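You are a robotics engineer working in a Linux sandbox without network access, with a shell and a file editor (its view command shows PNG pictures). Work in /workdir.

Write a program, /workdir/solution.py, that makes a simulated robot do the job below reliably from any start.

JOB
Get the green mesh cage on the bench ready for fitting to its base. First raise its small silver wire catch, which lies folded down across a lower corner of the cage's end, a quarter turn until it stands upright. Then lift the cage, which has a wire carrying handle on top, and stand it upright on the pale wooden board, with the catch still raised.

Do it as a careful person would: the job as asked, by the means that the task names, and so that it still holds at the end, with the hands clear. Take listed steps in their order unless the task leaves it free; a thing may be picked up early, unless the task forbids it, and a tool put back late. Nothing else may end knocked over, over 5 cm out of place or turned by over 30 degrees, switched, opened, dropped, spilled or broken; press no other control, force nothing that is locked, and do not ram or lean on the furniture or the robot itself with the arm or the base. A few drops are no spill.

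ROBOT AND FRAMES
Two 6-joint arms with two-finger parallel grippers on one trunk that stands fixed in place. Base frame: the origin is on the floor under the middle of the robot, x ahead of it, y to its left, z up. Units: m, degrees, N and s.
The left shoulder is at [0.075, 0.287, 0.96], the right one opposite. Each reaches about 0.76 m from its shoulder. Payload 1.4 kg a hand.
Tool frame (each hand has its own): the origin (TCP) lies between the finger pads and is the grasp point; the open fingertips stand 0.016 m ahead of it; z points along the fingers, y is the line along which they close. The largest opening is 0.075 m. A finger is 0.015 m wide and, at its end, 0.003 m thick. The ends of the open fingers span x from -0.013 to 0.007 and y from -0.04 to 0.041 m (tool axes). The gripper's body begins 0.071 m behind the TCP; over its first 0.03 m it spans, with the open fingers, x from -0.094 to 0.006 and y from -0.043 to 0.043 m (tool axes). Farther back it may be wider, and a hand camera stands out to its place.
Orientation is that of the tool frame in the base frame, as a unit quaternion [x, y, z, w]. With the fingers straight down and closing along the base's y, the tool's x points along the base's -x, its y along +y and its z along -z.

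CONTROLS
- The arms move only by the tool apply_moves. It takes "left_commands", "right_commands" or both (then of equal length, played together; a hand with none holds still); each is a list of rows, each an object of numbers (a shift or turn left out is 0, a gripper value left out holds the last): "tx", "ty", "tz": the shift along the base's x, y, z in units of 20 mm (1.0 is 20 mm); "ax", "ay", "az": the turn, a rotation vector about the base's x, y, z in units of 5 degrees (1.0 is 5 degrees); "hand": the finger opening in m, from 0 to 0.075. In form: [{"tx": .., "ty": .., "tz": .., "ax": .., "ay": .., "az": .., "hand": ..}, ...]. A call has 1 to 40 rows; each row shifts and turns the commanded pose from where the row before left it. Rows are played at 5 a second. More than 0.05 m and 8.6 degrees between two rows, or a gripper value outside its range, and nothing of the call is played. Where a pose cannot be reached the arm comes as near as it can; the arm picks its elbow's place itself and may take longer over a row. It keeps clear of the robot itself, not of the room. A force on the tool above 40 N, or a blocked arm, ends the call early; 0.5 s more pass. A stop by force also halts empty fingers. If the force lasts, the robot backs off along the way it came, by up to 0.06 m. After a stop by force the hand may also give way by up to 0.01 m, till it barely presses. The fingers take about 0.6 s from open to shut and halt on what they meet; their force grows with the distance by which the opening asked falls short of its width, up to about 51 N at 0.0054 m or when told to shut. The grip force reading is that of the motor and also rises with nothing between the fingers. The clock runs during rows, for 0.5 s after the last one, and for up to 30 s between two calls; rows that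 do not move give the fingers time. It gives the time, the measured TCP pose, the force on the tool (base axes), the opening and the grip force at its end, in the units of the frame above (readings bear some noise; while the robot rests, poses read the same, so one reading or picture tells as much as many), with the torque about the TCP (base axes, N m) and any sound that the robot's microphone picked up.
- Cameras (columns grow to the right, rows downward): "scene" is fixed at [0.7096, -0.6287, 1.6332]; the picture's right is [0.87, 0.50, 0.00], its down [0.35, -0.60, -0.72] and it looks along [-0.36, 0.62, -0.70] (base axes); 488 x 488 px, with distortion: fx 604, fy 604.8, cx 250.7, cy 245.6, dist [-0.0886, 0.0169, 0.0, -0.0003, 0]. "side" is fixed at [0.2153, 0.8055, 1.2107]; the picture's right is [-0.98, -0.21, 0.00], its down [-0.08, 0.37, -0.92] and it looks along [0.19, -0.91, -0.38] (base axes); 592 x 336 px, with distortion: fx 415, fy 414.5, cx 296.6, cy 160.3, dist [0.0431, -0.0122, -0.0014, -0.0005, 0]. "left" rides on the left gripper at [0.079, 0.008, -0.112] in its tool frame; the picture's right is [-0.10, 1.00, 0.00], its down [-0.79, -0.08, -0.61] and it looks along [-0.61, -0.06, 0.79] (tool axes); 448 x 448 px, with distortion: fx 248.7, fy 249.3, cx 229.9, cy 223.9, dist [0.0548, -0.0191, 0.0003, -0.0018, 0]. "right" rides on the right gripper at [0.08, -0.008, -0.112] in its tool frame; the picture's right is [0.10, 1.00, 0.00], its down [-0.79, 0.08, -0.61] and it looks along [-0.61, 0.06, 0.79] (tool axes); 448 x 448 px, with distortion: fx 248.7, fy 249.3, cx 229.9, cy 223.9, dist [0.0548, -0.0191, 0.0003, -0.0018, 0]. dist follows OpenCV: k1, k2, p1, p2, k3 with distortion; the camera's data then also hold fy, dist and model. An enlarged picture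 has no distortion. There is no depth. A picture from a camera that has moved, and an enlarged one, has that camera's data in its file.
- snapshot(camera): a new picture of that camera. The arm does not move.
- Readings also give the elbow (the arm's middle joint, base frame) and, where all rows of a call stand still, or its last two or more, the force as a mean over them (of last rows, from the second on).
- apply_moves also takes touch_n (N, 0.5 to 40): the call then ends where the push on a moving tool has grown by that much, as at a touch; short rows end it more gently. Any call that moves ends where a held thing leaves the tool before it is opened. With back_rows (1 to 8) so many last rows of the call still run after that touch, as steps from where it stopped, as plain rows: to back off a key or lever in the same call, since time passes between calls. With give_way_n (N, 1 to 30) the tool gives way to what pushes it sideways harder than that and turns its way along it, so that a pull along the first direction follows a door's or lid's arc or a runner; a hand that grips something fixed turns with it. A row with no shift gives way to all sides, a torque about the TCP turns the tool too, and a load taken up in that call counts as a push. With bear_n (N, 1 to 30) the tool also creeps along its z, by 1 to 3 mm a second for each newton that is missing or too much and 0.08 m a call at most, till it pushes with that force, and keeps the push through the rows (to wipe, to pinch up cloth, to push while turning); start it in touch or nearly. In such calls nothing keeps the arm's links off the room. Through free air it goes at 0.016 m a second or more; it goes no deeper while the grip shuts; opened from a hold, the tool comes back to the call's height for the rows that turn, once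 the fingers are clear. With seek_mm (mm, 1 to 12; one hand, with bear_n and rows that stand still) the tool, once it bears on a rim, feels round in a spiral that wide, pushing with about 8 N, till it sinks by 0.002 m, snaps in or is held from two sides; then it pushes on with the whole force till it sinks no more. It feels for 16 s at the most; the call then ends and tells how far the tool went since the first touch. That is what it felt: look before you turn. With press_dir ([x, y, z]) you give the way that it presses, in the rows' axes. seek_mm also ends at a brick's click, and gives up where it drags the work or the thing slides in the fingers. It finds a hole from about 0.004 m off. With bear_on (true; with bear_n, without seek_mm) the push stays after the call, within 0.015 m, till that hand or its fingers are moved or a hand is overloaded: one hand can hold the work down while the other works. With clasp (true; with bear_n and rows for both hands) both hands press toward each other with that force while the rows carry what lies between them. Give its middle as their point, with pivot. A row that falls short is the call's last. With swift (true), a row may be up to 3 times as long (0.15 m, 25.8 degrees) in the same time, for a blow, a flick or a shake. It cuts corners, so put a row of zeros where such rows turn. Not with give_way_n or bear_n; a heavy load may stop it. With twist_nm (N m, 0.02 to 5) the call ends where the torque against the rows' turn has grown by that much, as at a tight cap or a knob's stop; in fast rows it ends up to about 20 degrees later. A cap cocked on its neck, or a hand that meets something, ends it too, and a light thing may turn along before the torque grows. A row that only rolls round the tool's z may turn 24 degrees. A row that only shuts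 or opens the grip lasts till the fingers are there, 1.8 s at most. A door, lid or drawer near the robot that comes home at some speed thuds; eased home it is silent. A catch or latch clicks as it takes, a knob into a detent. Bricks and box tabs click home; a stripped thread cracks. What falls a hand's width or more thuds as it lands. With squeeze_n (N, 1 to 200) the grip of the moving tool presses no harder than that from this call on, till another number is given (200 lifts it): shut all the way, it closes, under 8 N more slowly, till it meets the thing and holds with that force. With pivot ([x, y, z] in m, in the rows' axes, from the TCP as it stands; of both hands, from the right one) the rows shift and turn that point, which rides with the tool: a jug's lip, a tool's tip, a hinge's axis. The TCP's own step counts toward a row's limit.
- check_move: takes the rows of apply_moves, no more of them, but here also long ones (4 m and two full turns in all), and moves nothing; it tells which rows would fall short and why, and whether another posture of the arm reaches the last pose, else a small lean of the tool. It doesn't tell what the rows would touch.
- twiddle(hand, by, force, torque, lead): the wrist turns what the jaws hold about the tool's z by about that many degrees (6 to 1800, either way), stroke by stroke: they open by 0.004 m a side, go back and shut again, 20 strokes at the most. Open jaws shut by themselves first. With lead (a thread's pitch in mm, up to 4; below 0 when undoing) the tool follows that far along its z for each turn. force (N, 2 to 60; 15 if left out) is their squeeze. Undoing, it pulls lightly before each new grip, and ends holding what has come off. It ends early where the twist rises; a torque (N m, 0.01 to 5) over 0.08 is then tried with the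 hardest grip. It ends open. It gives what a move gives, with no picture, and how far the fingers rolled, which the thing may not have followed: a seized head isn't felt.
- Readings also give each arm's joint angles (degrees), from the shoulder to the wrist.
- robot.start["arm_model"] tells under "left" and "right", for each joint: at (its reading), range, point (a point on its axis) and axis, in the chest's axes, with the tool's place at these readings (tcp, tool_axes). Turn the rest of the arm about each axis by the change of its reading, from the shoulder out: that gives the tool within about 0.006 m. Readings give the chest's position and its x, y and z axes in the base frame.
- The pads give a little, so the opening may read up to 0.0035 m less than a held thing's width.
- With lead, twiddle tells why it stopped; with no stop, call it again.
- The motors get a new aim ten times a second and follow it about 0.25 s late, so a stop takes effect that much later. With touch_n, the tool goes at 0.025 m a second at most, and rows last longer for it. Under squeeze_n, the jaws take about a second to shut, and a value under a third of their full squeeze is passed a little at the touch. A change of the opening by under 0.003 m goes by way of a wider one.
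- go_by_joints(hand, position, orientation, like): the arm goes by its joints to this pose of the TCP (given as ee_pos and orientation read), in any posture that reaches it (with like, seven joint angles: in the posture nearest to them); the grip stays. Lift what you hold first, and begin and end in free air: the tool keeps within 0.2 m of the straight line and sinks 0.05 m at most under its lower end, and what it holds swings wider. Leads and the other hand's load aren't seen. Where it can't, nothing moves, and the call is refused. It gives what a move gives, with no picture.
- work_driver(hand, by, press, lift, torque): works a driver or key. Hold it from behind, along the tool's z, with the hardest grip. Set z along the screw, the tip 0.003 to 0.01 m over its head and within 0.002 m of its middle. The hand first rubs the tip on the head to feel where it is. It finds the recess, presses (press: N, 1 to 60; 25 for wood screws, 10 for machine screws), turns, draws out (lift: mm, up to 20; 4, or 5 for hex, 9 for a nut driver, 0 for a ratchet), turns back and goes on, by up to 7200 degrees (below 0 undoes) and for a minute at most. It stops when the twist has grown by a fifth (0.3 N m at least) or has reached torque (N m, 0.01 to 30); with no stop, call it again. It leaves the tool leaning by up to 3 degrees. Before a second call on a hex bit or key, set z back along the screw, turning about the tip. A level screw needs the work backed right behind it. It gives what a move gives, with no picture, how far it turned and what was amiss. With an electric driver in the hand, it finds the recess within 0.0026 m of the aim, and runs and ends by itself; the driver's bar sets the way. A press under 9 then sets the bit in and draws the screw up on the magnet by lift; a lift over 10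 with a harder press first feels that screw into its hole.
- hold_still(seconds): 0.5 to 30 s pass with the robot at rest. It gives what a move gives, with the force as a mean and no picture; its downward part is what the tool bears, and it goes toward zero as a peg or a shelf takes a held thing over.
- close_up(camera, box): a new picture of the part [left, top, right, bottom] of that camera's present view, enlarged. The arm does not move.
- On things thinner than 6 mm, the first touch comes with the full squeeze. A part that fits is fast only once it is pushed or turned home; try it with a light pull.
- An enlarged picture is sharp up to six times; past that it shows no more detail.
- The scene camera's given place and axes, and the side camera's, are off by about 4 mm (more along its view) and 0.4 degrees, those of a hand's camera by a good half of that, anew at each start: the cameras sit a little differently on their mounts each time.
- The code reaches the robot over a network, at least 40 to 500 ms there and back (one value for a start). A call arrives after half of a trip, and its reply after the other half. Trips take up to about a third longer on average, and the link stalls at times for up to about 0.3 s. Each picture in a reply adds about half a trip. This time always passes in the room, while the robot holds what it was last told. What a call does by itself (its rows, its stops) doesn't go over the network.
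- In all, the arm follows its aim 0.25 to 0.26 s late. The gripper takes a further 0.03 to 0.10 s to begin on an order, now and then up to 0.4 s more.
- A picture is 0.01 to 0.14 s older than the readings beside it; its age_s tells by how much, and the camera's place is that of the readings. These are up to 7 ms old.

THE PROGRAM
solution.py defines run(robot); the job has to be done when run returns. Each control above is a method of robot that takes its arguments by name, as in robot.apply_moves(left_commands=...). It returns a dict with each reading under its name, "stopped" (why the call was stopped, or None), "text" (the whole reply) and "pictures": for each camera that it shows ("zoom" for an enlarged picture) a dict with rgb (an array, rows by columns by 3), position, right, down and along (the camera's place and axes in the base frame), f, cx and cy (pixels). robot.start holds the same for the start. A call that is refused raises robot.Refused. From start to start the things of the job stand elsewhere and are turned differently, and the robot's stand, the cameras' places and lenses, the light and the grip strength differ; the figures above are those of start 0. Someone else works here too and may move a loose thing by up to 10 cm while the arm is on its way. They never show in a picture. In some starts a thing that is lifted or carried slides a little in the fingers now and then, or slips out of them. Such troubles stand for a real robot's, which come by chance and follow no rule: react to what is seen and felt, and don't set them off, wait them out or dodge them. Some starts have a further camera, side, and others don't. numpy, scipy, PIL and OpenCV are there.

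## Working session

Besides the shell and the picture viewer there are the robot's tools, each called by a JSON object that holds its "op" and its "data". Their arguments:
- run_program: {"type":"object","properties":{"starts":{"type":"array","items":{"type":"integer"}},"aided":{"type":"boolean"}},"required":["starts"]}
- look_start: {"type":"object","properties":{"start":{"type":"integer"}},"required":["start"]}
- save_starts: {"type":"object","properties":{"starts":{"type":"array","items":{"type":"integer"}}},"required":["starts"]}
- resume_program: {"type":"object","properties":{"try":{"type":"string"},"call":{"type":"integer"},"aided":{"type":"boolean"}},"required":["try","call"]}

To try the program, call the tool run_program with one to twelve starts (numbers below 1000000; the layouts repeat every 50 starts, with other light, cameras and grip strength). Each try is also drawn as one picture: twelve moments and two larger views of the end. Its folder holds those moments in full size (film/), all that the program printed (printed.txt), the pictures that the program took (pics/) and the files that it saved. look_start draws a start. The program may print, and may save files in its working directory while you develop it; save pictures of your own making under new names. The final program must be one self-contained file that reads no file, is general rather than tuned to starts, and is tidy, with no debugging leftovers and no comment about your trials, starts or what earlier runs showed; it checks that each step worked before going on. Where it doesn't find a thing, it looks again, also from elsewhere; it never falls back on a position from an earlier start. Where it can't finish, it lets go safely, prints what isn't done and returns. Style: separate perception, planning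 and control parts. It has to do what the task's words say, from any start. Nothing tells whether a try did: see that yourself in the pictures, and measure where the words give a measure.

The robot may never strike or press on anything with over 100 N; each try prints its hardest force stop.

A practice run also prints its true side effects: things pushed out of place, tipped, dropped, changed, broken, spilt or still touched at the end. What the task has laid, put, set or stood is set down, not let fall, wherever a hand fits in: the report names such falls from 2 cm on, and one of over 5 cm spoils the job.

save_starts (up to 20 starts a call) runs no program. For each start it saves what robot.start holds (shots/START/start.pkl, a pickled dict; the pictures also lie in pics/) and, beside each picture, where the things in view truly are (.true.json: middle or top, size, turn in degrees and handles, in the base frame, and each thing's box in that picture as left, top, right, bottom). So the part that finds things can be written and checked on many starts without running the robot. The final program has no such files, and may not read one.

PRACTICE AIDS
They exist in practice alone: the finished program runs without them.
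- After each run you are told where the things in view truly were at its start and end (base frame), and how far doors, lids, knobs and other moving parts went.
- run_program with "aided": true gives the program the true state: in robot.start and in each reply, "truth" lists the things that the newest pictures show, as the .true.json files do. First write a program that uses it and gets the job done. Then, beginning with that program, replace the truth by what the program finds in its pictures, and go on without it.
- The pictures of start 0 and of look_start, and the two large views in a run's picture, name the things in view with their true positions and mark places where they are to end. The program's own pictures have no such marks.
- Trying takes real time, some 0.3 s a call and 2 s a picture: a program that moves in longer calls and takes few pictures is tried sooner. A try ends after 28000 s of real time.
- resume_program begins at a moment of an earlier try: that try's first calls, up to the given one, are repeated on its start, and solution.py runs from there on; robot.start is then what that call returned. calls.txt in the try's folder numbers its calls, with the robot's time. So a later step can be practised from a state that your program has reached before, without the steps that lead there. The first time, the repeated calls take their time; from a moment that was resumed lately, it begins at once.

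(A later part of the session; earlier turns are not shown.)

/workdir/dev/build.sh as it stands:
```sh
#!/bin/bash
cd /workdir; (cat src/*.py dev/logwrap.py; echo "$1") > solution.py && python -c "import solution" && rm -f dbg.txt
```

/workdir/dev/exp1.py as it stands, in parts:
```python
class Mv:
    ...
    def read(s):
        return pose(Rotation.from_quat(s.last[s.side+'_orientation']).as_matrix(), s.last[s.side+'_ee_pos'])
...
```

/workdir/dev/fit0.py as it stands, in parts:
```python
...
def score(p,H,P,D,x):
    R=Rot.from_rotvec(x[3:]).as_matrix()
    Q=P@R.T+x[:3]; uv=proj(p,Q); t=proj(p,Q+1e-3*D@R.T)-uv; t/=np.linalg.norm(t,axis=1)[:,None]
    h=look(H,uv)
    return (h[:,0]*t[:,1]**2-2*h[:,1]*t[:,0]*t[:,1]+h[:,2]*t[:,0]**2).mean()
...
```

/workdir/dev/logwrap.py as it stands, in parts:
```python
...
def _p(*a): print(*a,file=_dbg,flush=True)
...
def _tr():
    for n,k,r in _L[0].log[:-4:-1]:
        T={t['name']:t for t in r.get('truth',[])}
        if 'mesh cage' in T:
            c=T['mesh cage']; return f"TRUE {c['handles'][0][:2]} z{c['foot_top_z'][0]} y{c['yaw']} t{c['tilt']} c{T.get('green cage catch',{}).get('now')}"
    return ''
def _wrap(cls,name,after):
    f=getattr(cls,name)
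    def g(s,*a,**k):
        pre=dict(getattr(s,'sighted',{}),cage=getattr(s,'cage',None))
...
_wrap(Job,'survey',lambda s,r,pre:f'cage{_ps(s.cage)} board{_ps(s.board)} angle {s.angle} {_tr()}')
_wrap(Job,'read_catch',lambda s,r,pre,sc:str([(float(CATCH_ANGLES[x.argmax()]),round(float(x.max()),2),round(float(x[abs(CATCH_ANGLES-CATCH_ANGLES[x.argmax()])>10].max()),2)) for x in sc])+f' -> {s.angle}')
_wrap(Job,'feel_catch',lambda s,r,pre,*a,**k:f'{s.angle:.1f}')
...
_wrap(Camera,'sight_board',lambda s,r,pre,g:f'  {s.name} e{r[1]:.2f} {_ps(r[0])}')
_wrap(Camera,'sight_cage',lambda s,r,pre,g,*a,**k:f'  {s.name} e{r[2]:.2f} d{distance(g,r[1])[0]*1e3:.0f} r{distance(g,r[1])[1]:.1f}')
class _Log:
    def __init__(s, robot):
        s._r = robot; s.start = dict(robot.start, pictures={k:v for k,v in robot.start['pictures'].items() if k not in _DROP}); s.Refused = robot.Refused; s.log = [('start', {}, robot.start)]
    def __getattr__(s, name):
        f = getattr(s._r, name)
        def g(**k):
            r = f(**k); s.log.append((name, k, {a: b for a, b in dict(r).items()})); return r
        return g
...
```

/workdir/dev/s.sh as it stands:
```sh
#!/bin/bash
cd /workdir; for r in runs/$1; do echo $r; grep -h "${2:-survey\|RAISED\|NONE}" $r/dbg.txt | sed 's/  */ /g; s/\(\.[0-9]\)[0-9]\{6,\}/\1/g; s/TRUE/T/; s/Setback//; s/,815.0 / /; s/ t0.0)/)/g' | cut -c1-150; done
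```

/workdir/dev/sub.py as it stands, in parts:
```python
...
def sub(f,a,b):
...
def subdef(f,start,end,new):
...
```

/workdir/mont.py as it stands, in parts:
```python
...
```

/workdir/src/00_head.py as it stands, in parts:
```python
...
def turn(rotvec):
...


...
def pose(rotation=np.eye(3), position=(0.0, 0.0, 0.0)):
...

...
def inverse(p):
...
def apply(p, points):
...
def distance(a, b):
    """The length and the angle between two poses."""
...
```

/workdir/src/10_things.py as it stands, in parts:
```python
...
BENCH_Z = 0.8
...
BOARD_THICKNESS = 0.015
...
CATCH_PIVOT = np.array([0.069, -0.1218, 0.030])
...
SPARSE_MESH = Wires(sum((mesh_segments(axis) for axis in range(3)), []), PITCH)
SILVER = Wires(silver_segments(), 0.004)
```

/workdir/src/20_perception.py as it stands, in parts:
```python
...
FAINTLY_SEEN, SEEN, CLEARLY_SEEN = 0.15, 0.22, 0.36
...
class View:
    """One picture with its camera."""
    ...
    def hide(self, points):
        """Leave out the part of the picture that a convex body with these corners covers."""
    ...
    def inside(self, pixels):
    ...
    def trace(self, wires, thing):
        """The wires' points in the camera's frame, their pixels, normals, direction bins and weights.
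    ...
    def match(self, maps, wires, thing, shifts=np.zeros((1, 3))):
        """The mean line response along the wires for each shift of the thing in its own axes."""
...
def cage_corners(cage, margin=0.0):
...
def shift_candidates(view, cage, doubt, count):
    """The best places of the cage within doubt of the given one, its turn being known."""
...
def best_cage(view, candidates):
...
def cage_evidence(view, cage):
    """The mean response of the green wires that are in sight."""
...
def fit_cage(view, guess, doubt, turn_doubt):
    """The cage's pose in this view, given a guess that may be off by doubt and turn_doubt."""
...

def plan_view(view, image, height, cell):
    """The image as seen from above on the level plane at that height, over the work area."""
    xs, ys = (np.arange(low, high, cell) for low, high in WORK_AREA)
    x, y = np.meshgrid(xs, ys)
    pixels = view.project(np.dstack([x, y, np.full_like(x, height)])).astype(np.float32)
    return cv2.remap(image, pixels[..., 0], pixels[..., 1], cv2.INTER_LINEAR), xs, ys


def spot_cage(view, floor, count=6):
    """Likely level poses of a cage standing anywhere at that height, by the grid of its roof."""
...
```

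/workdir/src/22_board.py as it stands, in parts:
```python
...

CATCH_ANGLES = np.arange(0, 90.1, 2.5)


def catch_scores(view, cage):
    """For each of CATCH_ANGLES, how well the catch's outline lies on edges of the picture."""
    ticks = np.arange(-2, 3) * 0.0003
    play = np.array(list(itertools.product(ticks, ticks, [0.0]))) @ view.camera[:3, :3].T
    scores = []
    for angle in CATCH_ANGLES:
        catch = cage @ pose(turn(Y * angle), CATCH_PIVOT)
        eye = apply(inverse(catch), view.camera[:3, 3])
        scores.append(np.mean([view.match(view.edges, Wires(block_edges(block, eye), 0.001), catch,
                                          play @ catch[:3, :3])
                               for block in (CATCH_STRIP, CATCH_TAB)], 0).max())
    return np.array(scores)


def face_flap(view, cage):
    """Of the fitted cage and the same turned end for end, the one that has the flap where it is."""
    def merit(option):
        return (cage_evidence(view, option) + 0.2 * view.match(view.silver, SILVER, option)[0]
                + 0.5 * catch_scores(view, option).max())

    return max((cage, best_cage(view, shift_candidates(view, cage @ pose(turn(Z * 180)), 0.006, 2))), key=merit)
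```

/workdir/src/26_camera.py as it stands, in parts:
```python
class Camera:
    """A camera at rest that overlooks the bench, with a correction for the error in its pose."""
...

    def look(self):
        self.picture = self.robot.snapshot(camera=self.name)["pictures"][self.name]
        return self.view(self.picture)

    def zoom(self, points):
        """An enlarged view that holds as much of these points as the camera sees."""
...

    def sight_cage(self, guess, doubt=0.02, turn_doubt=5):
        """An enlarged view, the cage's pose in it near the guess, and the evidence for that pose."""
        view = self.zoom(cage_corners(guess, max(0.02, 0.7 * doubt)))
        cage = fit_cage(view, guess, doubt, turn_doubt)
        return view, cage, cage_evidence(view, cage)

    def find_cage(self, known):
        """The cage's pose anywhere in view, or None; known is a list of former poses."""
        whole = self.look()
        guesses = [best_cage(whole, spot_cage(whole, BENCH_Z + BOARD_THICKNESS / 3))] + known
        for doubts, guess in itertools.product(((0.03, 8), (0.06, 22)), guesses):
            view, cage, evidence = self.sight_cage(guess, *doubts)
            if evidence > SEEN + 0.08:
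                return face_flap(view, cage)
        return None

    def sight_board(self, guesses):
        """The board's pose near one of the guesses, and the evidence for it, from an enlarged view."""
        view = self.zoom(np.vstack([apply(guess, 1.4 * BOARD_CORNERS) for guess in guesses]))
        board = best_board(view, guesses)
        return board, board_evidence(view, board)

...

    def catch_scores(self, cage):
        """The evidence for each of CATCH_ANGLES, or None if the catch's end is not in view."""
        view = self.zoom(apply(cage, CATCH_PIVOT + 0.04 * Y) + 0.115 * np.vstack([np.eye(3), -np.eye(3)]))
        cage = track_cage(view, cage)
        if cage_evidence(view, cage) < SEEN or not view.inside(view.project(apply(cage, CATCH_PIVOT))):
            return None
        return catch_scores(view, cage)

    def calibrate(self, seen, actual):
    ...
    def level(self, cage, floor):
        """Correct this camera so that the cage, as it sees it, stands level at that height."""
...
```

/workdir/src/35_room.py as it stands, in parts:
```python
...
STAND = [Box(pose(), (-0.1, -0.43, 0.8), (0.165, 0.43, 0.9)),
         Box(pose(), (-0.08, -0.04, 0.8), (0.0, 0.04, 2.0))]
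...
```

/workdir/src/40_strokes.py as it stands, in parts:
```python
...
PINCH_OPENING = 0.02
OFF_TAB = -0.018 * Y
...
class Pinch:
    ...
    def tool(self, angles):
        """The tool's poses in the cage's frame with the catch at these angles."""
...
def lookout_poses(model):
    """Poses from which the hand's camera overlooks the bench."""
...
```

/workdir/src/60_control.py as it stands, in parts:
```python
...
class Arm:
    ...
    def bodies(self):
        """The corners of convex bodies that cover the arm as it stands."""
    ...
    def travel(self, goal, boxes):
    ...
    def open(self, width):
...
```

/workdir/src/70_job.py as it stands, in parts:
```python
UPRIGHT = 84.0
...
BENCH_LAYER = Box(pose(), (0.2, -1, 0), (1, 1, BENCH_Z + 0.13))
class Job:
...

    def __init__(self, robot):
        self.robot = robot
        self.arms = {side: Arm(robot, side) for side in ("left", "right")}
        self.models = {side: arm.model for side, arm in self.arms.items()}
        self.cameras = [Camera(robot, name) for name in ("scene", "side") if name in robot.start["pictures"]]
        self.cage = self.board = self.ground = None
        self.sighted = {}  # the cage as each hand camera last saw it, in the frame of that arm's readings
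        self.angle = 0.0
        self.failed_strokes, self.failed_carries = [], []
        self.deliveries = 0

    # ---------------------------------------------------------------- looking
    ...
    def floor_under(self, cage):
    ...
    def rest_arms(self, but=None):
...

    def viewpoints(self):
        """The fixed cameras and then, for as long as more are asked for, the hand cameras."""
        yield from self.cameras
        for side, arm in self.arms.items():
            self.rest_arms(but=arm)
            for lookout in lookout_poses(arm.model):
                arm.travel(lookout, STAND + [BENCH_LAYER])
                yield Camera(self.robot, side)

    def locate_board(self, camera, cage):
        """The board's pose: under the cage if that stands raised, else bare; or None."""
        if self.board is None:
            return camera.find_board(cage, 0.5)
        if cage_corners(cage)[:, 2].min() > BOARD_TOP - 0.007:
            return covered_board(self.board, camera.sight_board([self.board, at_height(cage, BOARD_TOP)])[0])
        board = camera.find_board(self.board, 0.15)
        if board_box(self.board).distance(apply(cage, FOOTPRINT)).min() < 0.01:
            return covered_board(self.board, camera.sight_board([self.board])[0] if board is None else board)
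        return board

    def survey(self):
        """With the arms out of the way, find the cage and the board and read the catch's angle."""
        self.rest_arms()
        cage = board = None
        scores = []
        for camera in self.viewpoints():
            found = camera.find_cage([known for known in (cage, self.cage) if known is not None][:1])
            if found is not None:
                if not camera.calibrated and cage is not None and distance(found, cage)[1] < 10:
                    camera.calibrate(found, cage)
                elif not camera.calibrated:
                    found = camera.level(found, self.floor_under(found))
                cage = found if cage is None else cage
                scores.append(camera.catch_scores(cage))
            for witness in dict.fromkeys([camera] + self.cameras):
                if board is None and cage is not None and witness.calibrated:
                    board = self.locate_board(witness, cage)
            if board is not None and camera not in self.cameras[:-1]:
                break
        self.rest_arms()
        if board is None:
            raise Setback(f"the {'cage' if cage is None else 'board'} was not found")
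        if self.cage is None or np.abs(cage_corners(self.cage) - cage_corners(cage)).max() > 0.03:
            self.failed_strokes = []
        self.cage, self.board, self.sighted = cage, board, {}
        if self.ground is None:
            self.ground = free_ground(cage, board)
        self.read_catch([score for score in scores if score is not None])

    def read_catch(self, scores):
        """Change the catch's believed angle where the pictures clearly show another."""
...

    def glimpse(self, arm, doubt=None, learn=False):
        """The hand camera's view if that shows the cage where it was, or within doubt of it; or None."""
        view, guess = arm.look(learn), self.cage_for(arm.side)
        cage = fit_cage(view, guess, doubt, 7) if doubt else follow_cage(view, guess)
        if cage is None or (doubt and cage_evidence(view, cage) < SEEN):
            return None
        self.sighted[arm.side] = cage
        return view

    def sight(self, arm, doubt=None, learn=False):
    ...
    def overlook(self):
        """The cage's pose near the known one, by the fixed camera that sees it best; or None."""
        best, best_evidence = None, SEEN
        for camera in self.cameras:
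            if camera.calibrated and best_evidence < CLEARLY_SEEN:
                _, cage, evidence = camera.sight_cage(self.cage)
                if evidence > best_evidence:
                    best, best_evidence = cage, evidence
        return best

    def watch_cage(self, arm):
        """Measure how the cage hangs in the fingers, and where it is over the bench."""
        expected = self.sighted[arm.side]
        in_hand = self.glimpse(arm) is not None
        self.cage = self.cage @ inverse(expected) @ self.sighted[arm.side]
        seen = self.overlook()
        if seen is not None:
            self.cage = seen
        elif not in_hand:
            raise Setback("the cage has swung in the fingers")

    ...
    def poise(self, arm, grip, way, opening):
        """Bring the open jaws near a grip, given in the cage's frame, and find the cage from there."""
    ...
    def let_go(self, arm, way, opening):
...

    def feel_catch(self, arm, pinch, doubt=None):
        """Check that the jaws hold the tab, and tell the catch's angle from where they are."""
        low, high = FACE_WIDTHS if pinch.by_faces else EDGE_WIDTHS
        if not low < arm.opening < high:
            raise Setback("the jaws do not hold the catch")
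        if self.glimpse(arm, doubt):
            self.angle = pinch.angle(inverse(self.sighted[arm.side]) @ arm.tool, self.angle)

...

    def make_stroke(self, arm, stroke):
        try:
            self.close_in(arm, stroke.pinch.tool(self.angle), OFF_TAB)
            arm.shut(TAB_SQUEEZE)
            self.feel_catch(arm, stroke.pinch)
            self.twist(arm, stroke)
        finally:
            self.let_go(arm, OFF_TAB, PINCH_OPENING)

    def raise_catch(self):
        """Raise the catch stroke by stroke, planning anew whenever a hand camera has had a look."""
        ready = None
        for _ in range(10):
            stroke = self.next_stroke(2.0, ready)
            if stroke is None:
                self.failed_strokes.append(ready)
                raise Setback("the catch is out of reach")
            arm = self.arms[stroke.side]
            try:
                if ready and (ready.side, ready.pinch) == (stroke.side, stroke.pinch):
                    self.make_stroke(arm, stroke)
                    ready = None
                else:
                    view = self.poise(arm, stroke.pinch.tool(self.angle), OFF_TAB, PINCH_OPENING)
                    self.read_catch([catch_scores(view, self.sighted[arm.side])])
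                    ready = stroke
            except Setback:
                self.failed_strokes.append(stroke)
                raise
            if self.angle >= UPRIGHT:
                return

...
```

```bash
cd /workdir && cat > /tmp/t.py <<'E'
exec(open('/workdir/dev/common.py').read())
np.set_printoptions(precision=2)
R=pickle.load(open('dev/ends.pkl','rb')); W=np.array([1,.2,.5])
for kind in('end','hand'):
    E=[r for r in R if r[0]==kind and r[4][0]>.25]; D=np.array([r[4]-r[5] for r in E]); m=D@W
    print(kind,len(E),'margin pct',np.percentile(m,[0,2,5,10,25,50]).round(3).tolist(),'neg share per part',(D<0).mean(0))
    for j in np.argsort(m)[:7]: r=E[j]; print('  ',r[1][:3],r[1][9:],r[2],r[3],r[4],D[j].round(3).tolist(),round(r[6],2) if kind=='end' else '',r[7] if kind=='end' else r[8])
E=[r for r in R if r[0]=='end' and r[4][0]>.25]
print('far off',[(r[1][9:],r[2],r[3],round(r[6],2),(r[8]*1e3).round().tolist()) for r in E if np.abs(r[8]).max()>.016][:12])
C=[(r[1],r[2],r[3],r[4],r[5],r[7]) for r in R if r[0]=='catch' and r[6]>SEEN and r[8]]
H=[(r[1],r[2],r[3],r[6],r[7],r[8]) for r in R if r[0]=='hand' and r[8][1]<-.13 and r[8][2]<.16 and r[4][0]>.25]
for name,Q in(('fixed',C),('hand',H)):
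    ok=[q[3].max() for q in Q if abs(CATCH_ANGLES[q[3].argmax()]-q[4])<=5]
    gp=[q[3].max()-q[3][abs(CATCH_ANGLES-q[4])>15].max() for q in Q if abs(CATCH_ANGLES[q[3].argmax()]-q[4])<=5]
    print(name,len(Q),len(ok),'ok score',np.percentile(ok,[0,5,25,50]),'gap',np.percentile(gp,[0,5,25,50]))
    seen=set()
    for n,i,c,s,th,eye in Q:
        if abs(CATCH_ANGLES[s.argmax()]-th)>5 and (n,c,round(th)) not in seen and s.max()-s[abs(CATCH_ANGLES-th)<=5].max()>.015:
            seen.add((n,c,round(th))); print('  ',n[9:],i,c,'true',th,'read',CATCH_ANGLES[s.argmax()],'%.2f %.2f'%(s.max(),s[abs(CATCH_ANGLES-th)<=5].max()),eye)
E
python /tmp/t.py
```

```text
end 340 margin pct [-0.135, -0.039, 0.023, 0.071, 0.156, 0.211] neg share per part [0.   0.23 0.14]
   014 19 191 side [ 0.26 -0.06  0.  ] [0.038, -0.241, -0.25] 0.16 [ 0.78 -0.5   0.37]
   014 19 192 side [ 0.26 -0.    0.  ] [0.035, -0.191, -0.221] 0.16 [ 0.78 -0.5   0.37]
   014 19 190 side [0.27 0.03 0.  ] [0.012, 0.026, -0.227] 0.17 [ 0.78 -0.5   0.37]
   014 19 10 side [0.41 0.03 0.  ] [0.095, -0.24, -0.281] 0.49 [ 0.57 -0.25  0.4 ]
   014 19 9 side [0.41 0.05 0.  ] [0.103, -0.22, -0.28] 0.49 [ 0.57 -0.25  0.4 ]
   015 17 145 side [ 0.35 -0.16  0.25] [0.055, -0.333, -0.069] 1.0 [ 1.11 -0.36  0.31]
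   015 17 144 side [ 0.38 -0.16  0.27] [0.053, -0.292, -0.079] 0.93 [ 1.11 -0.36  0.31]
hand 177 margin pct [-0.206, -0.03, 0.027, 0.072, 0.207, 0.271] neg share per part [0.   0.02 0.16]
   014 12 28 right [0.47 0.03 0.  ] [0.04, -0.279, -0.38]  [-0.03 -0.03  0.2 ]
   016 65 11 right [0.52 0.16 0.  ] [0.01, 0.059, -0.168]  [-0.02 -0.02  0.18]
   017 69 114 right [0.47 0.   0.  ] [0.096, -0.245, -0.18]  [0.06 0.19 0.14]
   015 16 63 right [0.34 0.54 0.  ] [0.008, 0.482, -0.282]  [ 0.03 -0.03  0.18]
   017 69 117 right [0.47 0.   0.  ] [0.121, -0.165, -0.224]  [0.06 0.2  0.13]
   016 65 123 left [0.3 0.7 0. ] [0.012, 0.44, -0.214]  [ 0.02 -0.1   0.19]
   016 51 88 right [0.43 0.09 0.  ] [0.045, 0.278, -0.191]  [-0.02 -0.12  0.2 ]
far off [('14', 73, 'side', np.float64(0.29), [7.0, -16.0, 16.0])]
fixed 260 223 ok score [0.2  0.25 0.37 0.43] gap [0.   0.01 0.08 0.14]
   3 99 scene true 53.8 read 62.5 0.28 0.20 [-0.45  0.61  1.07]
   3 245 scene true 90.0 read 0.0 0.30 0.19 [-0.33  1.04  1.05]
   7 316 scene true 90.0 read 2.5 0.26 0.22 [-0.5   0.05  0.55]
   8 183 side true 90.0 read 75.0 0.30 0.19 [-0.45  1.25  0.76]
   9 82 side true 89.3 read 27.5 0.18 0.16 [-0.82 -0.    0.48]
   11 307 side true 90.0 read 50.0 0.23 0.17 [-0.27  0.65  0.41]
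   12 72 scene true -0.0 read 17.5 0.53 0.49 [ 0.29 -0.18  0.79]
   12 127 side true 90.0 read 0.0 0.19 0.13 [-0.42  0.6   0.42]
   18 152 scene true 90.0 read 45.0 0.27 0.25 [-0.76  0.12  0.8 ]
   7 223 scene true 90.0 read 2.5 0.26 0.22 [-0.5   0.05  0.55]
   11 202 side true 90.0 read 50.0 0.24 0.18 [-0.27  0.65  0.41]
   17 146 side true 90.0 read 45.0 0.24 0.20 [ 1.11 -0.36  0.31]
   51 5 scene true -0.0 read 25.0 0.40 0.39 [ 0.42 -0.07  0.76]
   62 106 side true 90.0 read 2.5 0.22 0.16 [-0.39  0.62  0.32]
   64 133 side true 90.0 read 0.0 0.28 0.25 [-0.14  0.63  0.33]
   69 190 side true 89.5 read 60.0 0.30 0.16 [-0.23  0.5   0.5 ]
hand 102 97 ok score [0.26 0.32 0.37 0.46] gap [0.01 0.06 0.13 0.17]
```

```bash
cd /workdir && cat > /tmp/t.py <<'E'
exec(open('/workdir/dev/common.py').read())
R=pickle.load(open('dev/ends.pkl','rb'))
for kind in('end','hand'):
    E=[r for r in R if r[0]==kind and r[4][0]>.22]; D=np.array([r[4]-r[5] for r in E])
    for W in ([1,0,0],[1,.03,0],[1,.06,0],[1,.1,0]): print(kind,W,len(E),np.percentile(D@W,[0,1,2,5,10,25,50]).round(3).tolist())
C=[(r[1],r[2],r[3],r[4],r[5],r[7]) for r in R if r[0]=='catch' and r[6]>SEEN and r[8]]
for out in (True,False):
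    Q=[q for q in C if (q[5][0]>.065 or q[5][1]<-.12)==out]
    print(out,len(Q),np.percentile([q[3].max() for q in Q],[0,5,25,50,90]),np.sort([q[3].max()-q[3][abs(CATCH_ANGLES-q[4])<=5].max() for q in Q])[-6:])
E=[r for r in R if r[0]=='end']; print(np.percentile([r[4][0] for r in E],[0,2,5,10,25,50]),np.percentile([r[6] for r in E],[0,2,5,10,25,50]))
E
python /tmp/t.py
```

```text
end [1, 0, 0] 340 [0.003, 0.01, 0.013, 0.021, 0.035, 0.049, 0.079]
end [1, 0.03, 0] 340 [0.007, 0.013, 0.017, 0.031, 0.04, 0.057, 0.086]
end [1, 0.06, 0] 340 [0.007, 0.014, 0.02, 0.032, 0.042, 0.067, 0.088]
end [1, 0.1, 0] 340 [-0.0, 0.016, 0.02, 0.032, 0.044, 0.071, 0.097]
hand [1, 0, 0] 177 [0.003, 0.007, 0.009, 0.016, 0.029, 0.055, 0.081]
hand [1, 0.03, 0] 177 [0.007, 0.018, 0.022, 0.027, 0.04, 0.068, 0.097]
hand [1, 0.06, 0] 177 [0.01, 0.021, 0.028, 0.038, 0.054, 0.081, 0.112]
hand [1, 0.1, 0] 177 [0.012, 0.016, 0.035, 0.053, 0.071, 0.098, 0.13]
True 176 [0.195 0.316 0.384 0.436 0.535] [0.    0.    0.015 0.023 0.032 0.038]
False 84 [0.184 0.216 0.264 0.3   0.452] [0.141 0.142 0.142 0.142 0.143 0.143]
[-0.003  0.     0.002  0.006  0.104  0.454] [0.    0.001 0.007 0.015 0.107 1.   ]
```

```bash
cd /workdir && cat > /tmp/e.py <<'E'
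exec(open('/workdir/dev/sub.py').read())
subdef('src/22_board.py','def face_flap(',None,'''def judge_catch(scores, believed, margin):
    """The catch's angle: the believed one, unless the scores favour another by the margin."""
    best_near = scores[np.abs(CATCH_ANGLES - np.clip(believed, 0, 90)) <= 5].max()
    return CATCH_ANGLES[scores.argmax()] if scores.max() > best_near + margin else believed


''')
sub('src/20_perception.py','''def plan_view(view''','''def face_flap(view, cage, known):
    """Of the fitted cage and the same turned end for end, the one that has the flap where it is."""
    def merit(option):
        return (cage_evidence(view, option) + 0.06 * view.match(view.silver, SILVER, option)[0]
                + sum(0.01 * option[:3, 1] @ former[:3, 1] for former in known))

    turned = best_cage(view, shift_candidates(view, cage @ pose(turn(Z * 180)), 0.006, 2))
    return max((cage, turned), key=merit)


class Sighting:
    """The cage's pose in one view. Its worth is the evidence times the share that is in sight."""

    def __init__(self, view, cage):
        self.view, self.cage = view, cage
        _, pixels, _, _, weights = view.trace(SPARSE_MESH, cage)
        self.evidence = cage_evidence(view, cage)
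        self.worth = self.evidence * np.average(view.inside(pixels), weights=weights)

    def is_sound(self, least_evidence):
        return self.evidence > least_evidence and self.worth > FAINTLY_SEEN


def plan_view(view''')
subdef('src/26_camera.py','    def __init__(','    def look(','''    def __init__(self, robot, name, arms=()):
        self.robot, self.name, self.arms = robot, name, arms
        self.correction = pose()
        self.calibrated = False
        self.picture = robot.start["pictures"][name]

    def view(self, picture):
        view = View(picture)
        for arm in self.arms:
            for body in arm.bodies():
                view.hide(body)
        view.camera = self.correction @ view.camera
        return view

''')
subdef('src/26_camera.py','    def sight_cage(','    def sight_board(','''    def sight_cage(self, guess, doubt=0.02, turn_doubt=5):
        """The best sighting of the cage near the guess, from an enlarged view."""
        view = self.zoom(cage_corners(guess, max(0.02, 0.7 * doubt)))
        return Sighting(view, fit_cage(view, guess, doubt, turn_doubt))

    def find_cage(self, known, thorough):
        """A sound sighting of the cage anywhere in view, or None; known is a list of former poses."""
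        whole = self.look()
        guesses = [best_cage(whole, spot_cage(whole, BENCH_Z + BOARD_THICKNESS / 3))] + known
        for doubts, guess in itertools.product([(0.03, 8)] + [(0.06, 22)] * thorough, guesses):
            sighting = self.sight_cage(guess, *doubts)
            if sighting.is_sound(SEEN + 0.08):
                return Sighting(sighting.view, face_flap(sighting.view, sighting.cage, known))
        return None

''')
subdef('src/26_camera.py','    def catch_scores(','        view = self.zoom(apply(cage, CATCH','''    def catch_scores(self, cage):
        """The evidence for each of CATCH_ANGLES, or None if the catch is hidden or behind the mesh."""
        eye = apply(inverse(cage), self.picture["position"])
        if eye[0] < CATCH_PIVOT[0] and eye[1] > CATCH_PIVOT[1]:
            return None
''')
sub('src/70_job.py','''[Camera(robot, name) for name in ("scene", "side") if name in robot.start["pictures"]]''','''[Camera(robot, name, self.arms.values())
                        for name in ("scene", "side") if name in robot.start["pictures"]]''')
sub('src/70_job.py','''        self.deliveries = 0
''','''        self.deliveries = self.second_thoughts = 0
''')
subdef('src/70_job.py','    def viewpoints(','    def locate_board(','''    def viewpoints(self):
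        """The fixed cameras together and then, for as long as more are asked for, a hand's camera."""
        yield self.cameras
        for side, arm in self.arms.items():
            self.rest_arms(but=arm)
            for lookout in lookout_poses(arm.model):
                arm.travel(lookout, STAND + [BENCH_LAYER])
                yield [Camera(self.robot, side)]

    def locate_cage(self, cameras, cage):
        """The cage's pose by the best of the cameras, if not given, and the cameras that see it.

        A camera that sees the cage for the first time is calibrated on it."""
        sightings = {}
        for camera in cameras:
            known = [sighting.cage for sighting in sightings.values()] + [cage, self.cage]
            sighting = camera.find_cage([former for former in known if former is not None][:1], not sightings)
            if sighting:
                sightings[camera] = sighting
        for camera in sorted(sightings, key=lambda each: (not each.calibrated, -sightings[each].worth)):
            found = sightings[camera].cage
            if not camera.calibrated and cage is not None and distance(found, cage)[1] < 10:
                camera.calibrate(found, cage)
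            elif not camera.calibrated:
                found = camera.level(found, self.floor_under(found))
            cage = found if cage is None else cage
        return cage, list(sightings)

''')
subdef('src/70_job.py','''        scores = []
        for camera in self.viewpoints''','''        self.rest_arms()
        if board is None''','''        for cameras in self.viewpoints():
            cage, witnesses = self.locate_cage(cameras, cage)
            self.check_catch([camera.catch_scores(cage) for camera in witnesses])
            for camera in dict.fromkeys(cameras + self.cameras):
                if board is None and cage is not None and camera.calibrated:
                    board = self.locate_board(camera, cage)
            if board is not None:
                break
''')
subdef('src/70_job.py','''        self.read_catch([score for''','    def glimpse(','''
    def check_catch(self, scores):
        """Let far cameras overrule the catch's believed angle; each time that takes more evidence."""
        scores = [score for score in scores if score is not None and score.max() > CATCH_SEEN]
        if scores:
            angle = judge_catch(np.mean(scores, 0), self.angle, 0.06 + 0.04 * self.second_thoughts)
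            self.second_thoughts += angle != self.angle
            self.angle = angle

''')
sub('src/22_board.py','CATCH_ANGLES = np.arange(0, 90.1, 2.5)\n','CATCH_ANGLES = np.arange(0, 90.1, 2.5)\nCATCH_SEEN = 0.31\n')
subdef('src/70_job.py','    def make_stroke(','    def make_stroke(','') if False else None
sub('src/70_job.py','''    def feel_catch(''','''    def face_catch(self, arm, pinch):
        """Poise the hand before the catch and read the catch's angle from there."""
        view = self.poise(arm, pinch.tool(self.angle), OFF_TAB, PINCH_OPENING)
        self.angle = judge_catch(catch_scores(view, self.sighted[arm.side]), self.angle, 0.05)

    def feel_catch(''')
sub('src/70_job.py','''                    view = self.poise(arm, stroke.pinch.tool(self.angle), OFF_TAB, PINCH_OPENING)
                    self.read_catch([catch_scores(view, self.sighted[arm.side])])
''','''                    self.face_catch(arm, stroke.pinch)
''')
sub('src/70_job.py','''            self.let_go(arm, OFF_TAB, PINCH_OPENING)
''','''            self.let_go(arm, OFF_TAB, PINCH_OPENING)
        if self.angle >= UPRIGHT:
            self.face_catch(arm, stroke.pinch)
''')
subdef('src/70_job.py','''        best, best_evidence = None, SEEN''','    def watch_cage(','''        best, best_worth = None, 0
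        for camera in self.cameras:
            if camera.calibrated and best_worth < CLEARLY_SEEN:
                sighting = camera.sight_cage(self.cage)
                if sighting.is_sound(SEEN) and sighting.worth > best_worth:
                    best, best_worth = sighting.cage, sighting.worth
        return best

''')
s=open('dev/logwrap.py').read().split('\n')
s=[l for l in s if "'read_catch'" not in l and "'sight_cage'" not in l]
i=s.index('class _Log:')
s[i:i]=['''_wrap(Camera,'sight_cage',lambda s,r,pre,g,*a,**k:f'  {s.name} e{r.evidence:.2f} w{r.worth:.2f} d{distance(g,r.cage)[0]*1e3:.0f} r{distance(g,r.cage)[1]:.1f}')''',
'''_jc=judge_catch
def judge_catch(x,b,m):
    r=_jc(x,b,m); _p(f'#{len(_L[0].log)-1}','read_catch' if r==b else 'OVERRULE',CATCH_ANGLES[x.argmax()],f'{x.max():.2f} {x[abs(CATCH_ANGLES-CATCH_ANGLES[x.argmax()])>10].max():.2f} {b:.0f}->{r:.0f}',_tr()); return r''']
open('dev/logwrap.py','w').write('\n'.join(s))
E
python /tmp/e.py; sed -i 's/survey\\|RAISED\\|NONE/survey\\|RAISED\\|NONE\\|OVERRULE/' dev/s.sh; dev/build.sh; sed -n '/def survey/,/def glimpse/p' src/70_job.py
```

```text
    def survey(self):
        """With the arms out of the way, find the cage and the board and read the catch's angle."""
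        self.rest_arms()
        cage = board = None
        for cameras in self.viewpoints():
            cage, witnesses = self.locate_cage(cameras, cage)
            self.check_catch([camera.catch_scores(cage) for camera in witnesses])
            for camera in dict.fromkeys(cameras + self.cameras):
                if board is None and cage is not None and camera.calibrated:
                    board = self.locate_board(camera, cage)
            if board is not None:
                break
        self.rest_arms()
        if board is None:
            raise Setback(f"the {'cage' if cage is None else 'board'} was not found")
        if self.cage is None or np.abs(cage_corners(self.cage) - cage_corners(cage)).max() > 0.03:
            self.failed_strokes = []
        self.cage, self.board, self.sighted = cage, board, {}
        if self.ground is None:
            self.ground = free_ground(cage, board)

    def check_catch(self, scores):
        """Let far cameras overrule the catch's believed angle; each time that takes more evidence."""
        scores = [score for score in scores if score is not None and score.max() > CATCH_SEEN]
        if scores:
            angle = judge_catch(np.mean(scores, 0), self.angle, 0.06 + 0.04 * self.second_thoughts)
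            self.second_thoughts += angle != self.angle
            self.angle = angle

    def glimpse(self, arm, doubt=None, learn=False):
```

{"op": "run_program", "data": {"starts": [69,100,101,102,103,104,105,106,107,108,109,110], "aided": true}}

```text
start 69: the program ran to its end; ended at 411 s after 223 calls; force stops 0; side effects: none; picture: runs/018_start69/film.png
truly, at the start (base frame, m): green cage catch middle [0.299, -0.228, 0.83], turned to -0.0 degrees (shut 0.0, open 90.0); mesh cage middle [0.421, -0.182, 0.869], turned -91.0 degrees; cage base board middle [0.425, 0.138, 0.807], turned -164.0 degrees; green cage flap middle [0.305, -0.176, 0.852], turned to -0.0 degrees (shut 0.0, open 230.0); bottle cap middle [0.689, -0.331, 0.995], turned -70.0 degrees; water bottle middle [0.689, -0.331, 0.899], turned -70.0 degrees; wire frame middle [0.713, -0.331, 0.808], turned -92.0 degrees; wire frame middle [0.717, -0.33, 0.812], turned -92.0 degrees; wire frame middle [0.713, -0.327, 0.801], turned -91.0 degrees; wire frame middle [0.721, -0.327, 0.81], turned -84.0 degrees; wire frame middle [0.723, -0.322, 0.814], turned -84.0 degrees; wire frame middle [0.718, -0.332, 0.805], turned -91.0 degrees; wire frame middle [0.72, -0.32, 0.803], turned -84.0 degrees; wire frame middle [0.725, -0.328, 0.807], turned -84.0 degrees
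truly, at the end (base frame, m): green cage catch middle [0.323, 0.038, 0.861], turned to 90.0 degrees (shut 0.0, open 90.0); mesh cage middle [0.422, 0.133, 0.884], turned -75.0 degrees; cage base board middle [0.425, 0.138, 0.807], turned -164.0 degrees
truly, parts that move: green cage catch turns from 0 (shut) to 90 (open) degrees: -0 at the start, -0 to 90 on the way, 90 at the end; green cage flap turns from 0 (shut) to 230 (open) degrees: -0 at the start, -0 to 0.2 on the way, -0 at the end; long-nose pliers handle turns from 0 (shut) to 30 (open) degrees: 0 at the start, 0 to 0 on the way, 0 at the end
The catch is out of reach where the cage stands; turning the cage to face an arm.
Setback: the cage is not where it was.
Done: the catch is raised and the cage is on the board.

start 100: the program ran to its end; ended at 241 s after 124 calls; force stops 0; side effects: none; picture: runs/018_start100/film.png
truly, at the start (base frame, m): green cage catch middle [0.431, -0.165, 0.83], turned to -0.0 degrees (shut 0.0, open 90.0); mesh cage middle [0.539, -0.091, 0.869], turned -77.0 degrees; cage base board middle [0.479, 0.251, 0.807], turned -89.0 degrees; green cage flap middle [0.425, -0.113, 0.852], turned to -0.0 degrees (shut 0.0, open 230.0)
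truly, at the end (base frame, m): green cage catch middle [0.551, 0.131, 0.861], turned to 90.0 degrees (shut 0.0, open 90.0); mesh cage middle [0.484, 0.251, 0.884], turned 1.0 degrees; cage base board middle [0.479, 0.251, 0.807], turned -89.0 degrees
truly, parts that move: green cage catch turns from 0 (shut) to 90 (open) degrees: -0 at the start, -0 to 90 on the way, 90 at the end; green cage flap turns from 0 (shut) to 230 (open) degrees: -0 at the start, -0 to 1.2 on the way, -0 at the end; long-nose pliers handle turns from 0 (shut) to 30 (open) degrees: 0 at the start, 0 to 0 on the way, 0 at the end
Done: the catch is raised and the cage is on the board.

start 101: the program ran to its end; ended at 404 s after 228 calls; force stops 0; side effects: none; picture: runs/018_start101/film.png
truly, at the start (base frame, m): green cage catch middle [0.444, -0.251, 0.83], turned to -0.0 degrees (shut 0.0, open 90.0); mesh cage middle [0.415, -0.124, 0.869], turned -9.0 degrees; cage base board middle [0.426, 0.234, 0.807], turned -107.0 degrees; green cage flap middle [0.394, -0.238, 0.852], turned to -0.0 degrees (shut 0.0, open 230.0); bottle cap middle [0.689, -0.331, 0.995], turned -70.0 degrees; water bottle middle [0.689, -0.331, 0.899], turned -70.0 degrees; wire frame middle [0.713, -0.331, 0.808], turned -92.0 degrees; wire frame middle [0.717, -0.33, 0.812], turned -92.0 degrees; wire frame middle [0.713, -0.327, 0.801], turned -91.0 degrees; wire frame middle [0.721, -0.327, 0.81], turned -84.0 degrees; wire frame middle [0.723, -0.322, 0.814], turned -84.0 degrees; wire frame middle [0.718, -0.332, 0.805], turned -91.0 degrees; wire frame middle [0.72, -0.32, 0.803], turned -84.0 degrees; wire frame middle [0.725, -0.328, 0.807], turned -84.0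 degrees
truly, at the end (base frame, m): green cage catch middle [0.453, 0.095, 0.861], turned to 90.0 degrees (shut 0.0, open 90.0); mesh cage middle [0.427, 0.23, 0.884], turned -17.0 degrees; cage base board middle [0.426, 0.234, 0.807], turned -107.0 degrees
truly, parts that move: green cage catch turns from 0 (shut) to 90 (open) degrees: -0 at the start, -0 to 90 on the way, 90 at the end; green cage flap turns from 0 (shut) to 230 (open) degrees: -0 at the start, -0 to 8.4 on the way, 0 at the end; long-nose pliers handle turns from 0 (shut) to 30 (open) degrees: 0 at the start, 0 to 0 on the way, 0 at the end; row of wire tips turns from 0 (shut) to 120 (open) degrees: -0 at the start, -0 to -0 on the way, -0 at the end
Setback: the right arm stopped: stopped in row 20 (right hand): the held thing left the tool; the commanded pose is now the measured one.
Setback: the cage is not where it was.
Done: the catch is raised and the cage is on the board.

start 102: the program ran to its end; ended at 294 s after 132 calls; force stops 0; side effects: none; picture: runs/018_start102/film.png
truly, at the start (base frame, m): green cage catch middle [0.445, -0.167, 0.83], turned to -0.0 degrees (shut 0.0, open 90.0); mesh cage middle [0.391, -0.048, 0.869], turned 3.0 degrees; cage base board middle [0.461, 0.305, 0.807], turned 91.0 degrees; green cage flap middle [0.392, -0.164, 0.852], turned to -0.0 degrees (shut 0.0, open 230.0); bottle cap middle [0.689, -0.281, 0.995], turned -70.0 degrees; water bottle middle [0.689, -0.281, 0.899], turned -70.0 degrees
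truly, at the end (base frame, m): green cage catch middle [0.533, 0.183, 0.861], turned to 90.0 degrees (shut 0.0, open 90.0); mesh cage middle [0.466, 0.303, 0.884], turned 1.0 degrees; cage base board middle [0.461, 0.305, 0.807], turned 91.0 degrees
truly, parts that move: green cage catch turns from 0 (shut) to 90 (open) degrees: -0 at the start, -0 to 90 on the way, 90 at the end; green cage flap turns from 0 (shut) to 230 (open) degrees: -0 at the start, -0 to 0.9 on the way, -0 at the end; long-nose pliers handle turns from 0 (shut) to 30 (open) degrees: 0 at the start, 0 to 0 on the way, 0 at the end
Done: the catch is raised and the cage is on the board.

start 103: the program ran to its end; ended at 435 s after 212 calls; force stops 0; side effects: none; picture: runs/018_start103/film.png
truly, at the start (base frame, m): green cage catch middle [0.593, -0.088, 0.83], turned to -0.0 degrees (shut 0.0, open 90.0); mesh cage middle [0.464, -0.108, 0.869], turned 77.0 degrees; cage base board middle [0.357, 0.183, 0.807], turned -81.0 degrees; green cage flap middle [0.576, -0.138, 0.852], turned to -0.0 degrees (shut 0.0, open 230.0); bottle cap middle [0.639, -0.331, 0.995], turned -70.0 degrees; water bottle middle [0.639, -0.331, 0.899], turned -70.0 degrees; wire frame middle [0.663, -0.331, 0.808], turned -92.0 degrees; wire frame middle [0.667, -0.33, 0.812], turned -92.0 degrees; wire frame middle [0.663, -0.327, 0.801], turned -91.0 degrees; wire frame middle [0.673, -0.322, 0.814], turned -84.0 degrees; wire frame middle [0.671, -0.327, 0.81], turned -84.0 degrees; wire frame middle [0.668, -0.332, 0.805], turned -91.0 degrees; wire frame middle [0.67, -0.32, 0.803], turned -84.0 degrees; wire frame middle [0.675, -0.328, 0.807], turned -84.0 degrees
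truly, at the end (base frame, m): green cage catch middle [0.269, 0.295, 0.861], turned to 90.0 degrees (shut 0.0, open 90.0); mesh cage middle [0.352, 0.186, 0.884], turned -171.0 degrees; cage base board middle [0.357, 0.183, 0.807], turned -81.0 degrees; green cage flap middle [0.338, 0.301, 0.867], turned to 0.1 degrees (shut 0.0, open 230.0)
truly, parts that move: green cage catch turns from 0 (shut) to 90 (open) degrees: -0 at the start, -0 to 90 on the way, 90 at the end; green cage flap turns from 0 (shut) to 230 (open) degrees: -0 at the start, -0 to 1.1 on the way, 0.1 at the end; long-nose pliers handle turns from 0 (shut) to 30 (open) degrees: 0 at the start, 0 to 0 on the way, 0 at the end; row of wire tips turns from 0 (shut) to 120 (open) degrees: -0 at the start, -0 to -0 on the way, -0 at the end; row of wire ends turns from 0 (shut) to 100 (open) degrees: -0 at the start, -0 to -0 on the way, -0 at the end; row of wire tips turns from 0 (shut) to 120 (open) degrees: -0 at the start, -0 to -0 on the way, -0 at the end; row of wire tips turns from 0 (shut) to 120 (open) degrees: -0 at the start, -0 to -0 on the way, -0 at the end; row of wire tips turns from 0 (shut) to 120 (open) degrees: -0 at the start, -0 to -0 on the way, -0 at the end
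The catch is out of reach where the cage stands; turning the cage to face an arm.
Setback: the cage is not where it was.
The catch is out of reach where the cage stands; turning the cage to face an arm.
Done: the catch is raised and the cage is on the board.

start 104: the program ran to its end; ended at 253 s after 133 calls; force stops 0; side effects: none; picture: runs/018_start104/film.png
truly, at the start (base frame, m): green cage catch middle [0.338, -0.043, 0.83], turned to -0.0 degrees (shut 0.0, open 90.0); mesh cage middle [0.38, -0.167, 0.869], turned 177.0 degrees; cage base board middle [0.429, 0.096, 0.807], turned -92.0 degrees; green cage flap middle [0.39, -0.051, 0.852], turned to -0.0 degrees (shut 0.0, open 230.0); bottle cap middle [0.689, -0.331, 0.995], turned -70.0 degrees
truly, at the end (base frame, m): green cage catch middle [0.364, 0.222, 0.861], turned to 90.0 degrees (shut 0.0, open 90.0); mesh cage middle [0.424, 0.099, 0.884], turned 178.0 degrees; cage base board middle [0.429, 0.096, 0.807], turned -92.0 degrees
truly, parts that move: green cage catch turns from 0 (shut) to 90 (open) degrees: -0 at the start, -0 to 90 on the way, 90 at the end; green cage flap turns from 0 (shut) to 230 (open) degrees: -0 at the start, -0 to 0.9 on the way, 0 at the end; long-nose pliers handle turns from 0 (shut) to 30 (open) degrees: 0 at the start, 0 to 0 on the way, 0 at the end
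Setback: the left hand's camera does not see the cage where it should be.
Done: the catch is raised and the cage is on the board.

start 105: the program ran to its end; ended at 259 s after 124 calls; force stops 0; side effects: none; picture: runs/018_start105/film.png
truly, at the start (base frame, m): green cage catch middle [0.415, -0.15, 0.83], turned to -0.0 degrees (shut 0.0, open 90.0); mesh cage middle [0.524, -0.077, 0.869], turned -78.0 degrees; cage base board middle [0.449, 0.146, 0.807], turned -168.0 degrees; green cage flap middle [0.41, -0.098, 0.852], turned to -0.0 degrees (shut 0.0, open 230.0); bottle cap middle [0.689, -0.331, 0.995], turned -70.0 degrees
truly, at the end (base frame, m): green cage catch middle [0.344, 0.055, 0.861], turned to 90.0 degrees (shut 0.0, open 90.0); mesh cage middle [0.448, 0.145, 0.884], turned -78.0 degrees; cage base board middle [0.449, 0.146, 0.807], turned -168.0 degrees
truly, parts that move: green cage catch turns from 0 (shut) to 90 (open) degrees: -0 at the start, -0 to 90 on the way, 90 at the end; green cage flap turns from 0 (shut) to 230 (open) degrees: -0 at the start, -0 to 0.3 on the way, -0 at the end; long-nose pliers handle turns from 0 (shut) to 30 (open) degrees: 0 at the start, 0 to 0 on the way, 0 at the end
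Done: the catch is raised and the cage is on the board.

start 106: the program ran to its end; ended at 235 s after 123 calls; force stops 0; side effects: none; picture: runs/018_start106/film.png
truly, at the start (base frame, m): green cage catch middle [0.381, -0.093, 0.83], turned to -0.0 degrees (shut 0.0, open 90.0); mesh cage middle [0.474, -0.001, 0.869], turned -67.0 degrees; cage base board middle [0.438, 0.248, 0.807], turned -82.0 degrees; green cage flap middle [0.366, -0.043, 0.852], turned to -0.0 degrees (shut 0.0, open 230.0)
truly, at the end (base frame, m): green cage catch middle [0.524, 0.138, 0.861], turned to 90.0 degrees (shut 0.0, open 90.0); mesh cage middle [0.442, 0.248, 0.884], turned 8.0 degrees; cage base board middle [0.438, 0.248, 0.807], turned -82.0 degrees
truly, parts that move: green cage catch turns from 0 (shut) to 90 (open) degrees: -0 at the start, -0 to 90 on the way, 90 at the end; green cage flap turns from 0 (shut) to 230 (open) degrees: -0 at the start, -0 to 0.2 on the way, 0 at the end; long-nose pliers handle turns from 0 (shut) to 30 (open) degrees: 0 at the start, 0 to 0 on the way, 0 at the end; row of wire tips turns from 0 (shut) to 120 (open) degrees: -0 at the start, -0 to -0 on the way, -0 at the end; row of wire ends turns from 0 (shut) to 100 (open) degrees: -0 at the start, -0 to -0 on the way, -0 at the end; row of wire tips turns from 0 (shut) to 120 (open) degrees: -0 at the start, -0 to -0 on the way, -0 at the end; row of wire tips turns from 0 (shut) to 120 (open) degrees: -0 at the start, -0 to -0 on the way, -0 at the end; row of wire ends turns from 0 (shut) to 100 (open) degrees: -0 at the start, -0 to -0 on the way, -0 at the end
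Done: the catch is raised and the cage is on the board.

start 107: the program ran to its end; ended at 664 s after 380 calls; force stops 0; side effects: none; picture: runs/018_start107/film.png
truly, at the start (base frame, m): green cage catch middle [0.633, -0.038, 0.83], turned to -0.0 degrees (shut 0.0, open 90.0); mesh cage middle [0.514, -0.092, 0.869], turned 93.0 degrees; cage base board middle [0.522, 0.125, 0.807], turned 7.0 degrees; green cage flap middle [0.63, -0.091, 0.852], turned to -0.0 degrees (shut 0.0, open 230.0)
truly, at the end (base frame, m): green cage catch middle [0.408, 0.042, 0.861], turned to 90.0 degrees (shut 0.0, open 90.0); mesh cage middle [0.521, 0.121, 0.884], turned -83.0 degrees; cage base board middle [0.522, 0.125, 0.807], turned 7.0 degrees
truly, parts that move: green cage catch turns from 0 (shut) to 90 (open) degrees: -0 at the start, -0 to 90 on the way, 90 at the end; green cage flap turns from 0 (shut) to 230 (open) degrees: -0 at the start, -0 to 10.9 on the way, -0 at the end; long-nose pliers handle turns from 0 (shut) to 30 (open) degrees: 0 at the start, 0 to 0 on the way, 0 at the end
The catch is out of reach where the cage stands; turning the cage to face an arm.
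Setback: the left arm cannot take the cage there.
Setback: the cage has swung in the fingers.
Done: the catch is raised and the cage is on the board.

start 108: the program ran to its end; ended at 349 s after 175 calls; force stops 0; side effects: none; picture: runs/018_start108/film.png
truly, at the start (base frame, m): green cage catch middle [0.319, -0.088, 0.83], turned to -0.0 degrees (shut 0.0, open 90.0); mesh cage middle [0.439, -0.038, 0.869], turned -89.0 degrees; cage base board middle [0.363, 0.195, 0.807], turned 85.0 degrees; green cage flap middle [0.323, -0.036, 0.852], turned to -0.0 degrees (shut 0.0, open 230.0); bottle cap middle [0.639, -0.281, 0.995], turned -70.0 degrees; water bottle middle [0.639, -0.281, 0.899], turned -70.0 degrees; wire frame middle [0.663, -0.281, 0.808], turned -92.0 degrees; wire frame middle [0.667, -0.28, 0.812], turned -92.0 degrees; wire frame middle [0.663, -0.277, 0.801], turned -91.0 degrees; wire frame middle [0.673, -0.272, 0.814], turned -84.0 degrees; wire frame middle [0.671, -0.277, 0.81], turned -84.0 degrees; wire frame middle [0.668, -0.282, 0.805], turned -91.0 degrees; wire frame middle [0.67, -0.27, 0.803], turned -84.0 degrees; wire frame middle [0.675, -0.278, 0.807], turned -84.0 degrees
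truly, at the end (base frame, m): green cage catch middle [0.423, 0.065, 0.861], turned to 90.0 degrees (shut 0.0, open 90.0); mesh cage middle [0.368, 0.191, 0.884], turned -5.0 degrees; cage base board middle [0.363, 0.195, 0.807], turned 85.0 degrees
truly, parts that move: green cage catch turns from 0 (shut) to 90 (open) degrees: -0 at the start, -0 to 90 on the way, 90 at the end; green cage flap turns from 0 (shut) to 230 (open) degrees: -0 at the start, -0 to 0.2 on the way, 0.1 at the end; long-nose pliers handle turns from 0 (shut) to 30 (open) degrees: 0 at the start, 0 to 0 on the way, 0 at the end
The catch is out of reach where the cage stands; turning the cage to face an arm.
Done: the catch is raised and the cage is on the board.

start 109: the program ran to its end; ended at 265 s after 147 calls; force stops 0; side effects: none; picture: runs/018_start109/film.png
truly, at the start (base frame, m): green cage catch middle [0.427, -0.194, 0.83], turned to -0.0 degrees (shut 0.0, open 90.0); mesh cage middle [0.53, -0.114, 0.869], turned -74.0 degrees; cage base board middle [0.411, 0.155, 0.807], turned -120.0 degrees; green cage flap middle [0.418, -0.143, 0.852], turned to -0.0 degrees (shut 0.0, open 230.0); bottle cap middle [0.689, -0.331, 0.995], turned -70.0 degrees; water bottle middle [0.689, -0.331, 0.899], turned -70.0 degrees; wire frame middle [0.713, -0.331, 0.808], turned -92.0 degrees; wire frame middle [0.717, -0.33, 0.812], turned -92.0 degrees; wire frame middle [0.713, -0.327, 0.801], turned -91.0 degrees
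truly, at the end (base frame, m): green cage catch middle [0.408, 0.015, 0.861], turned to 90.0 degrees (shut 0.0, open 90.0); mesh cage middle [0.412, 0.152, 0.884], turned -30.0 degrees; cage base board middle [0.411, 0.155, 0.807], turned -120.0 degrees
truly, parts that move: green cage catch turns from 0 (shut) to 90 (open) degrees: -0 at the start, -0 to 90 on the way, 90 at the end; green cage flap turns from 0 (shut) to 230 (open) degrees: -0 at the start, -0 to 0.3 on the way, 0 at the end; long-nose pliers handle turns from 0 (shut) to 30 (open) degrees: 0 at the start, 0 to 0 on the way, 0 at the end
Setback: the right hand's camera does not see the cage where it should be.
Done: the catch is raised and the cage is on the board.

start 110: the program ran to its end; ended at 284 s after 148 calls; force stops 0; side effects: none; picture: runs/018_start110/film.png
truly, at the start (base frame, m): green cage catch middle [0.432, -0.224, 0.83], turned to -0.0 degrees (shut 0.0, open 90.0); mesh cage middle [0.385, -0.102, 0.869], turned -1.0 degrees; cage base board middle [0.449, 0.156, 0.807], turned 92.0 degrees; green cage flap middle [0.38, -0.218, 0.852], turned to -0.0 degrees (shut 0.0, open 230.0); bottle cap middle [0.689, -0.331, 0.995], turned -70.0 degrees; water bottle middle [0.689, -0.331, 0.899], turned -70.0 degrees; wire frame middle [0.713, -0.331, 0.808], turned -92.0 degrees; wire frame middle [0.717, -0.33, 0.812], turned -92.0 degrees; wire frame middle [0.713, -0.327, 0.801], turned -91.0 degrees; wire frame middle [0.721, -0.327, 0.81], turned -84.0 degrees; wire frame middle [0.723, -0.322, 0.814], turned -84.0 degrees; wire frame middle [0.718, -0.332, 0.805], turned -91.0 degrees; wire frame middle [0.72, -0.32, 0.803], turned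 -84.0 degrees; wire frame middle [0.725, -0.328, 0.807], turned -84.0 degrees
truly, at the end (base frame, m): green cage catch middle [0.521, 0.036, 0.861], turned to 90.0 degrees (shut 0.0, open 90.0); mesh cage middle [0.452, 0.155, 0.884], turned 2.0 degrees; cage base board middle [0.449, 0.156, 0.807], turned 92.0 degrees
truly, parts that move: green cage catch turns from 0 (shut) to 90 (open) degrees: -0 at the start, -0 to 90 on the way, 90 at the end; green cage flap turns from 0 (shut) to 230 (open) degrees: -0 at the start, -0 to 6 on the way, -0 at the end
Setback: the jaws do not hold the catch.
Setback: the cage is not where it was.
Done: the catch is raised and the cage is on the board.
```

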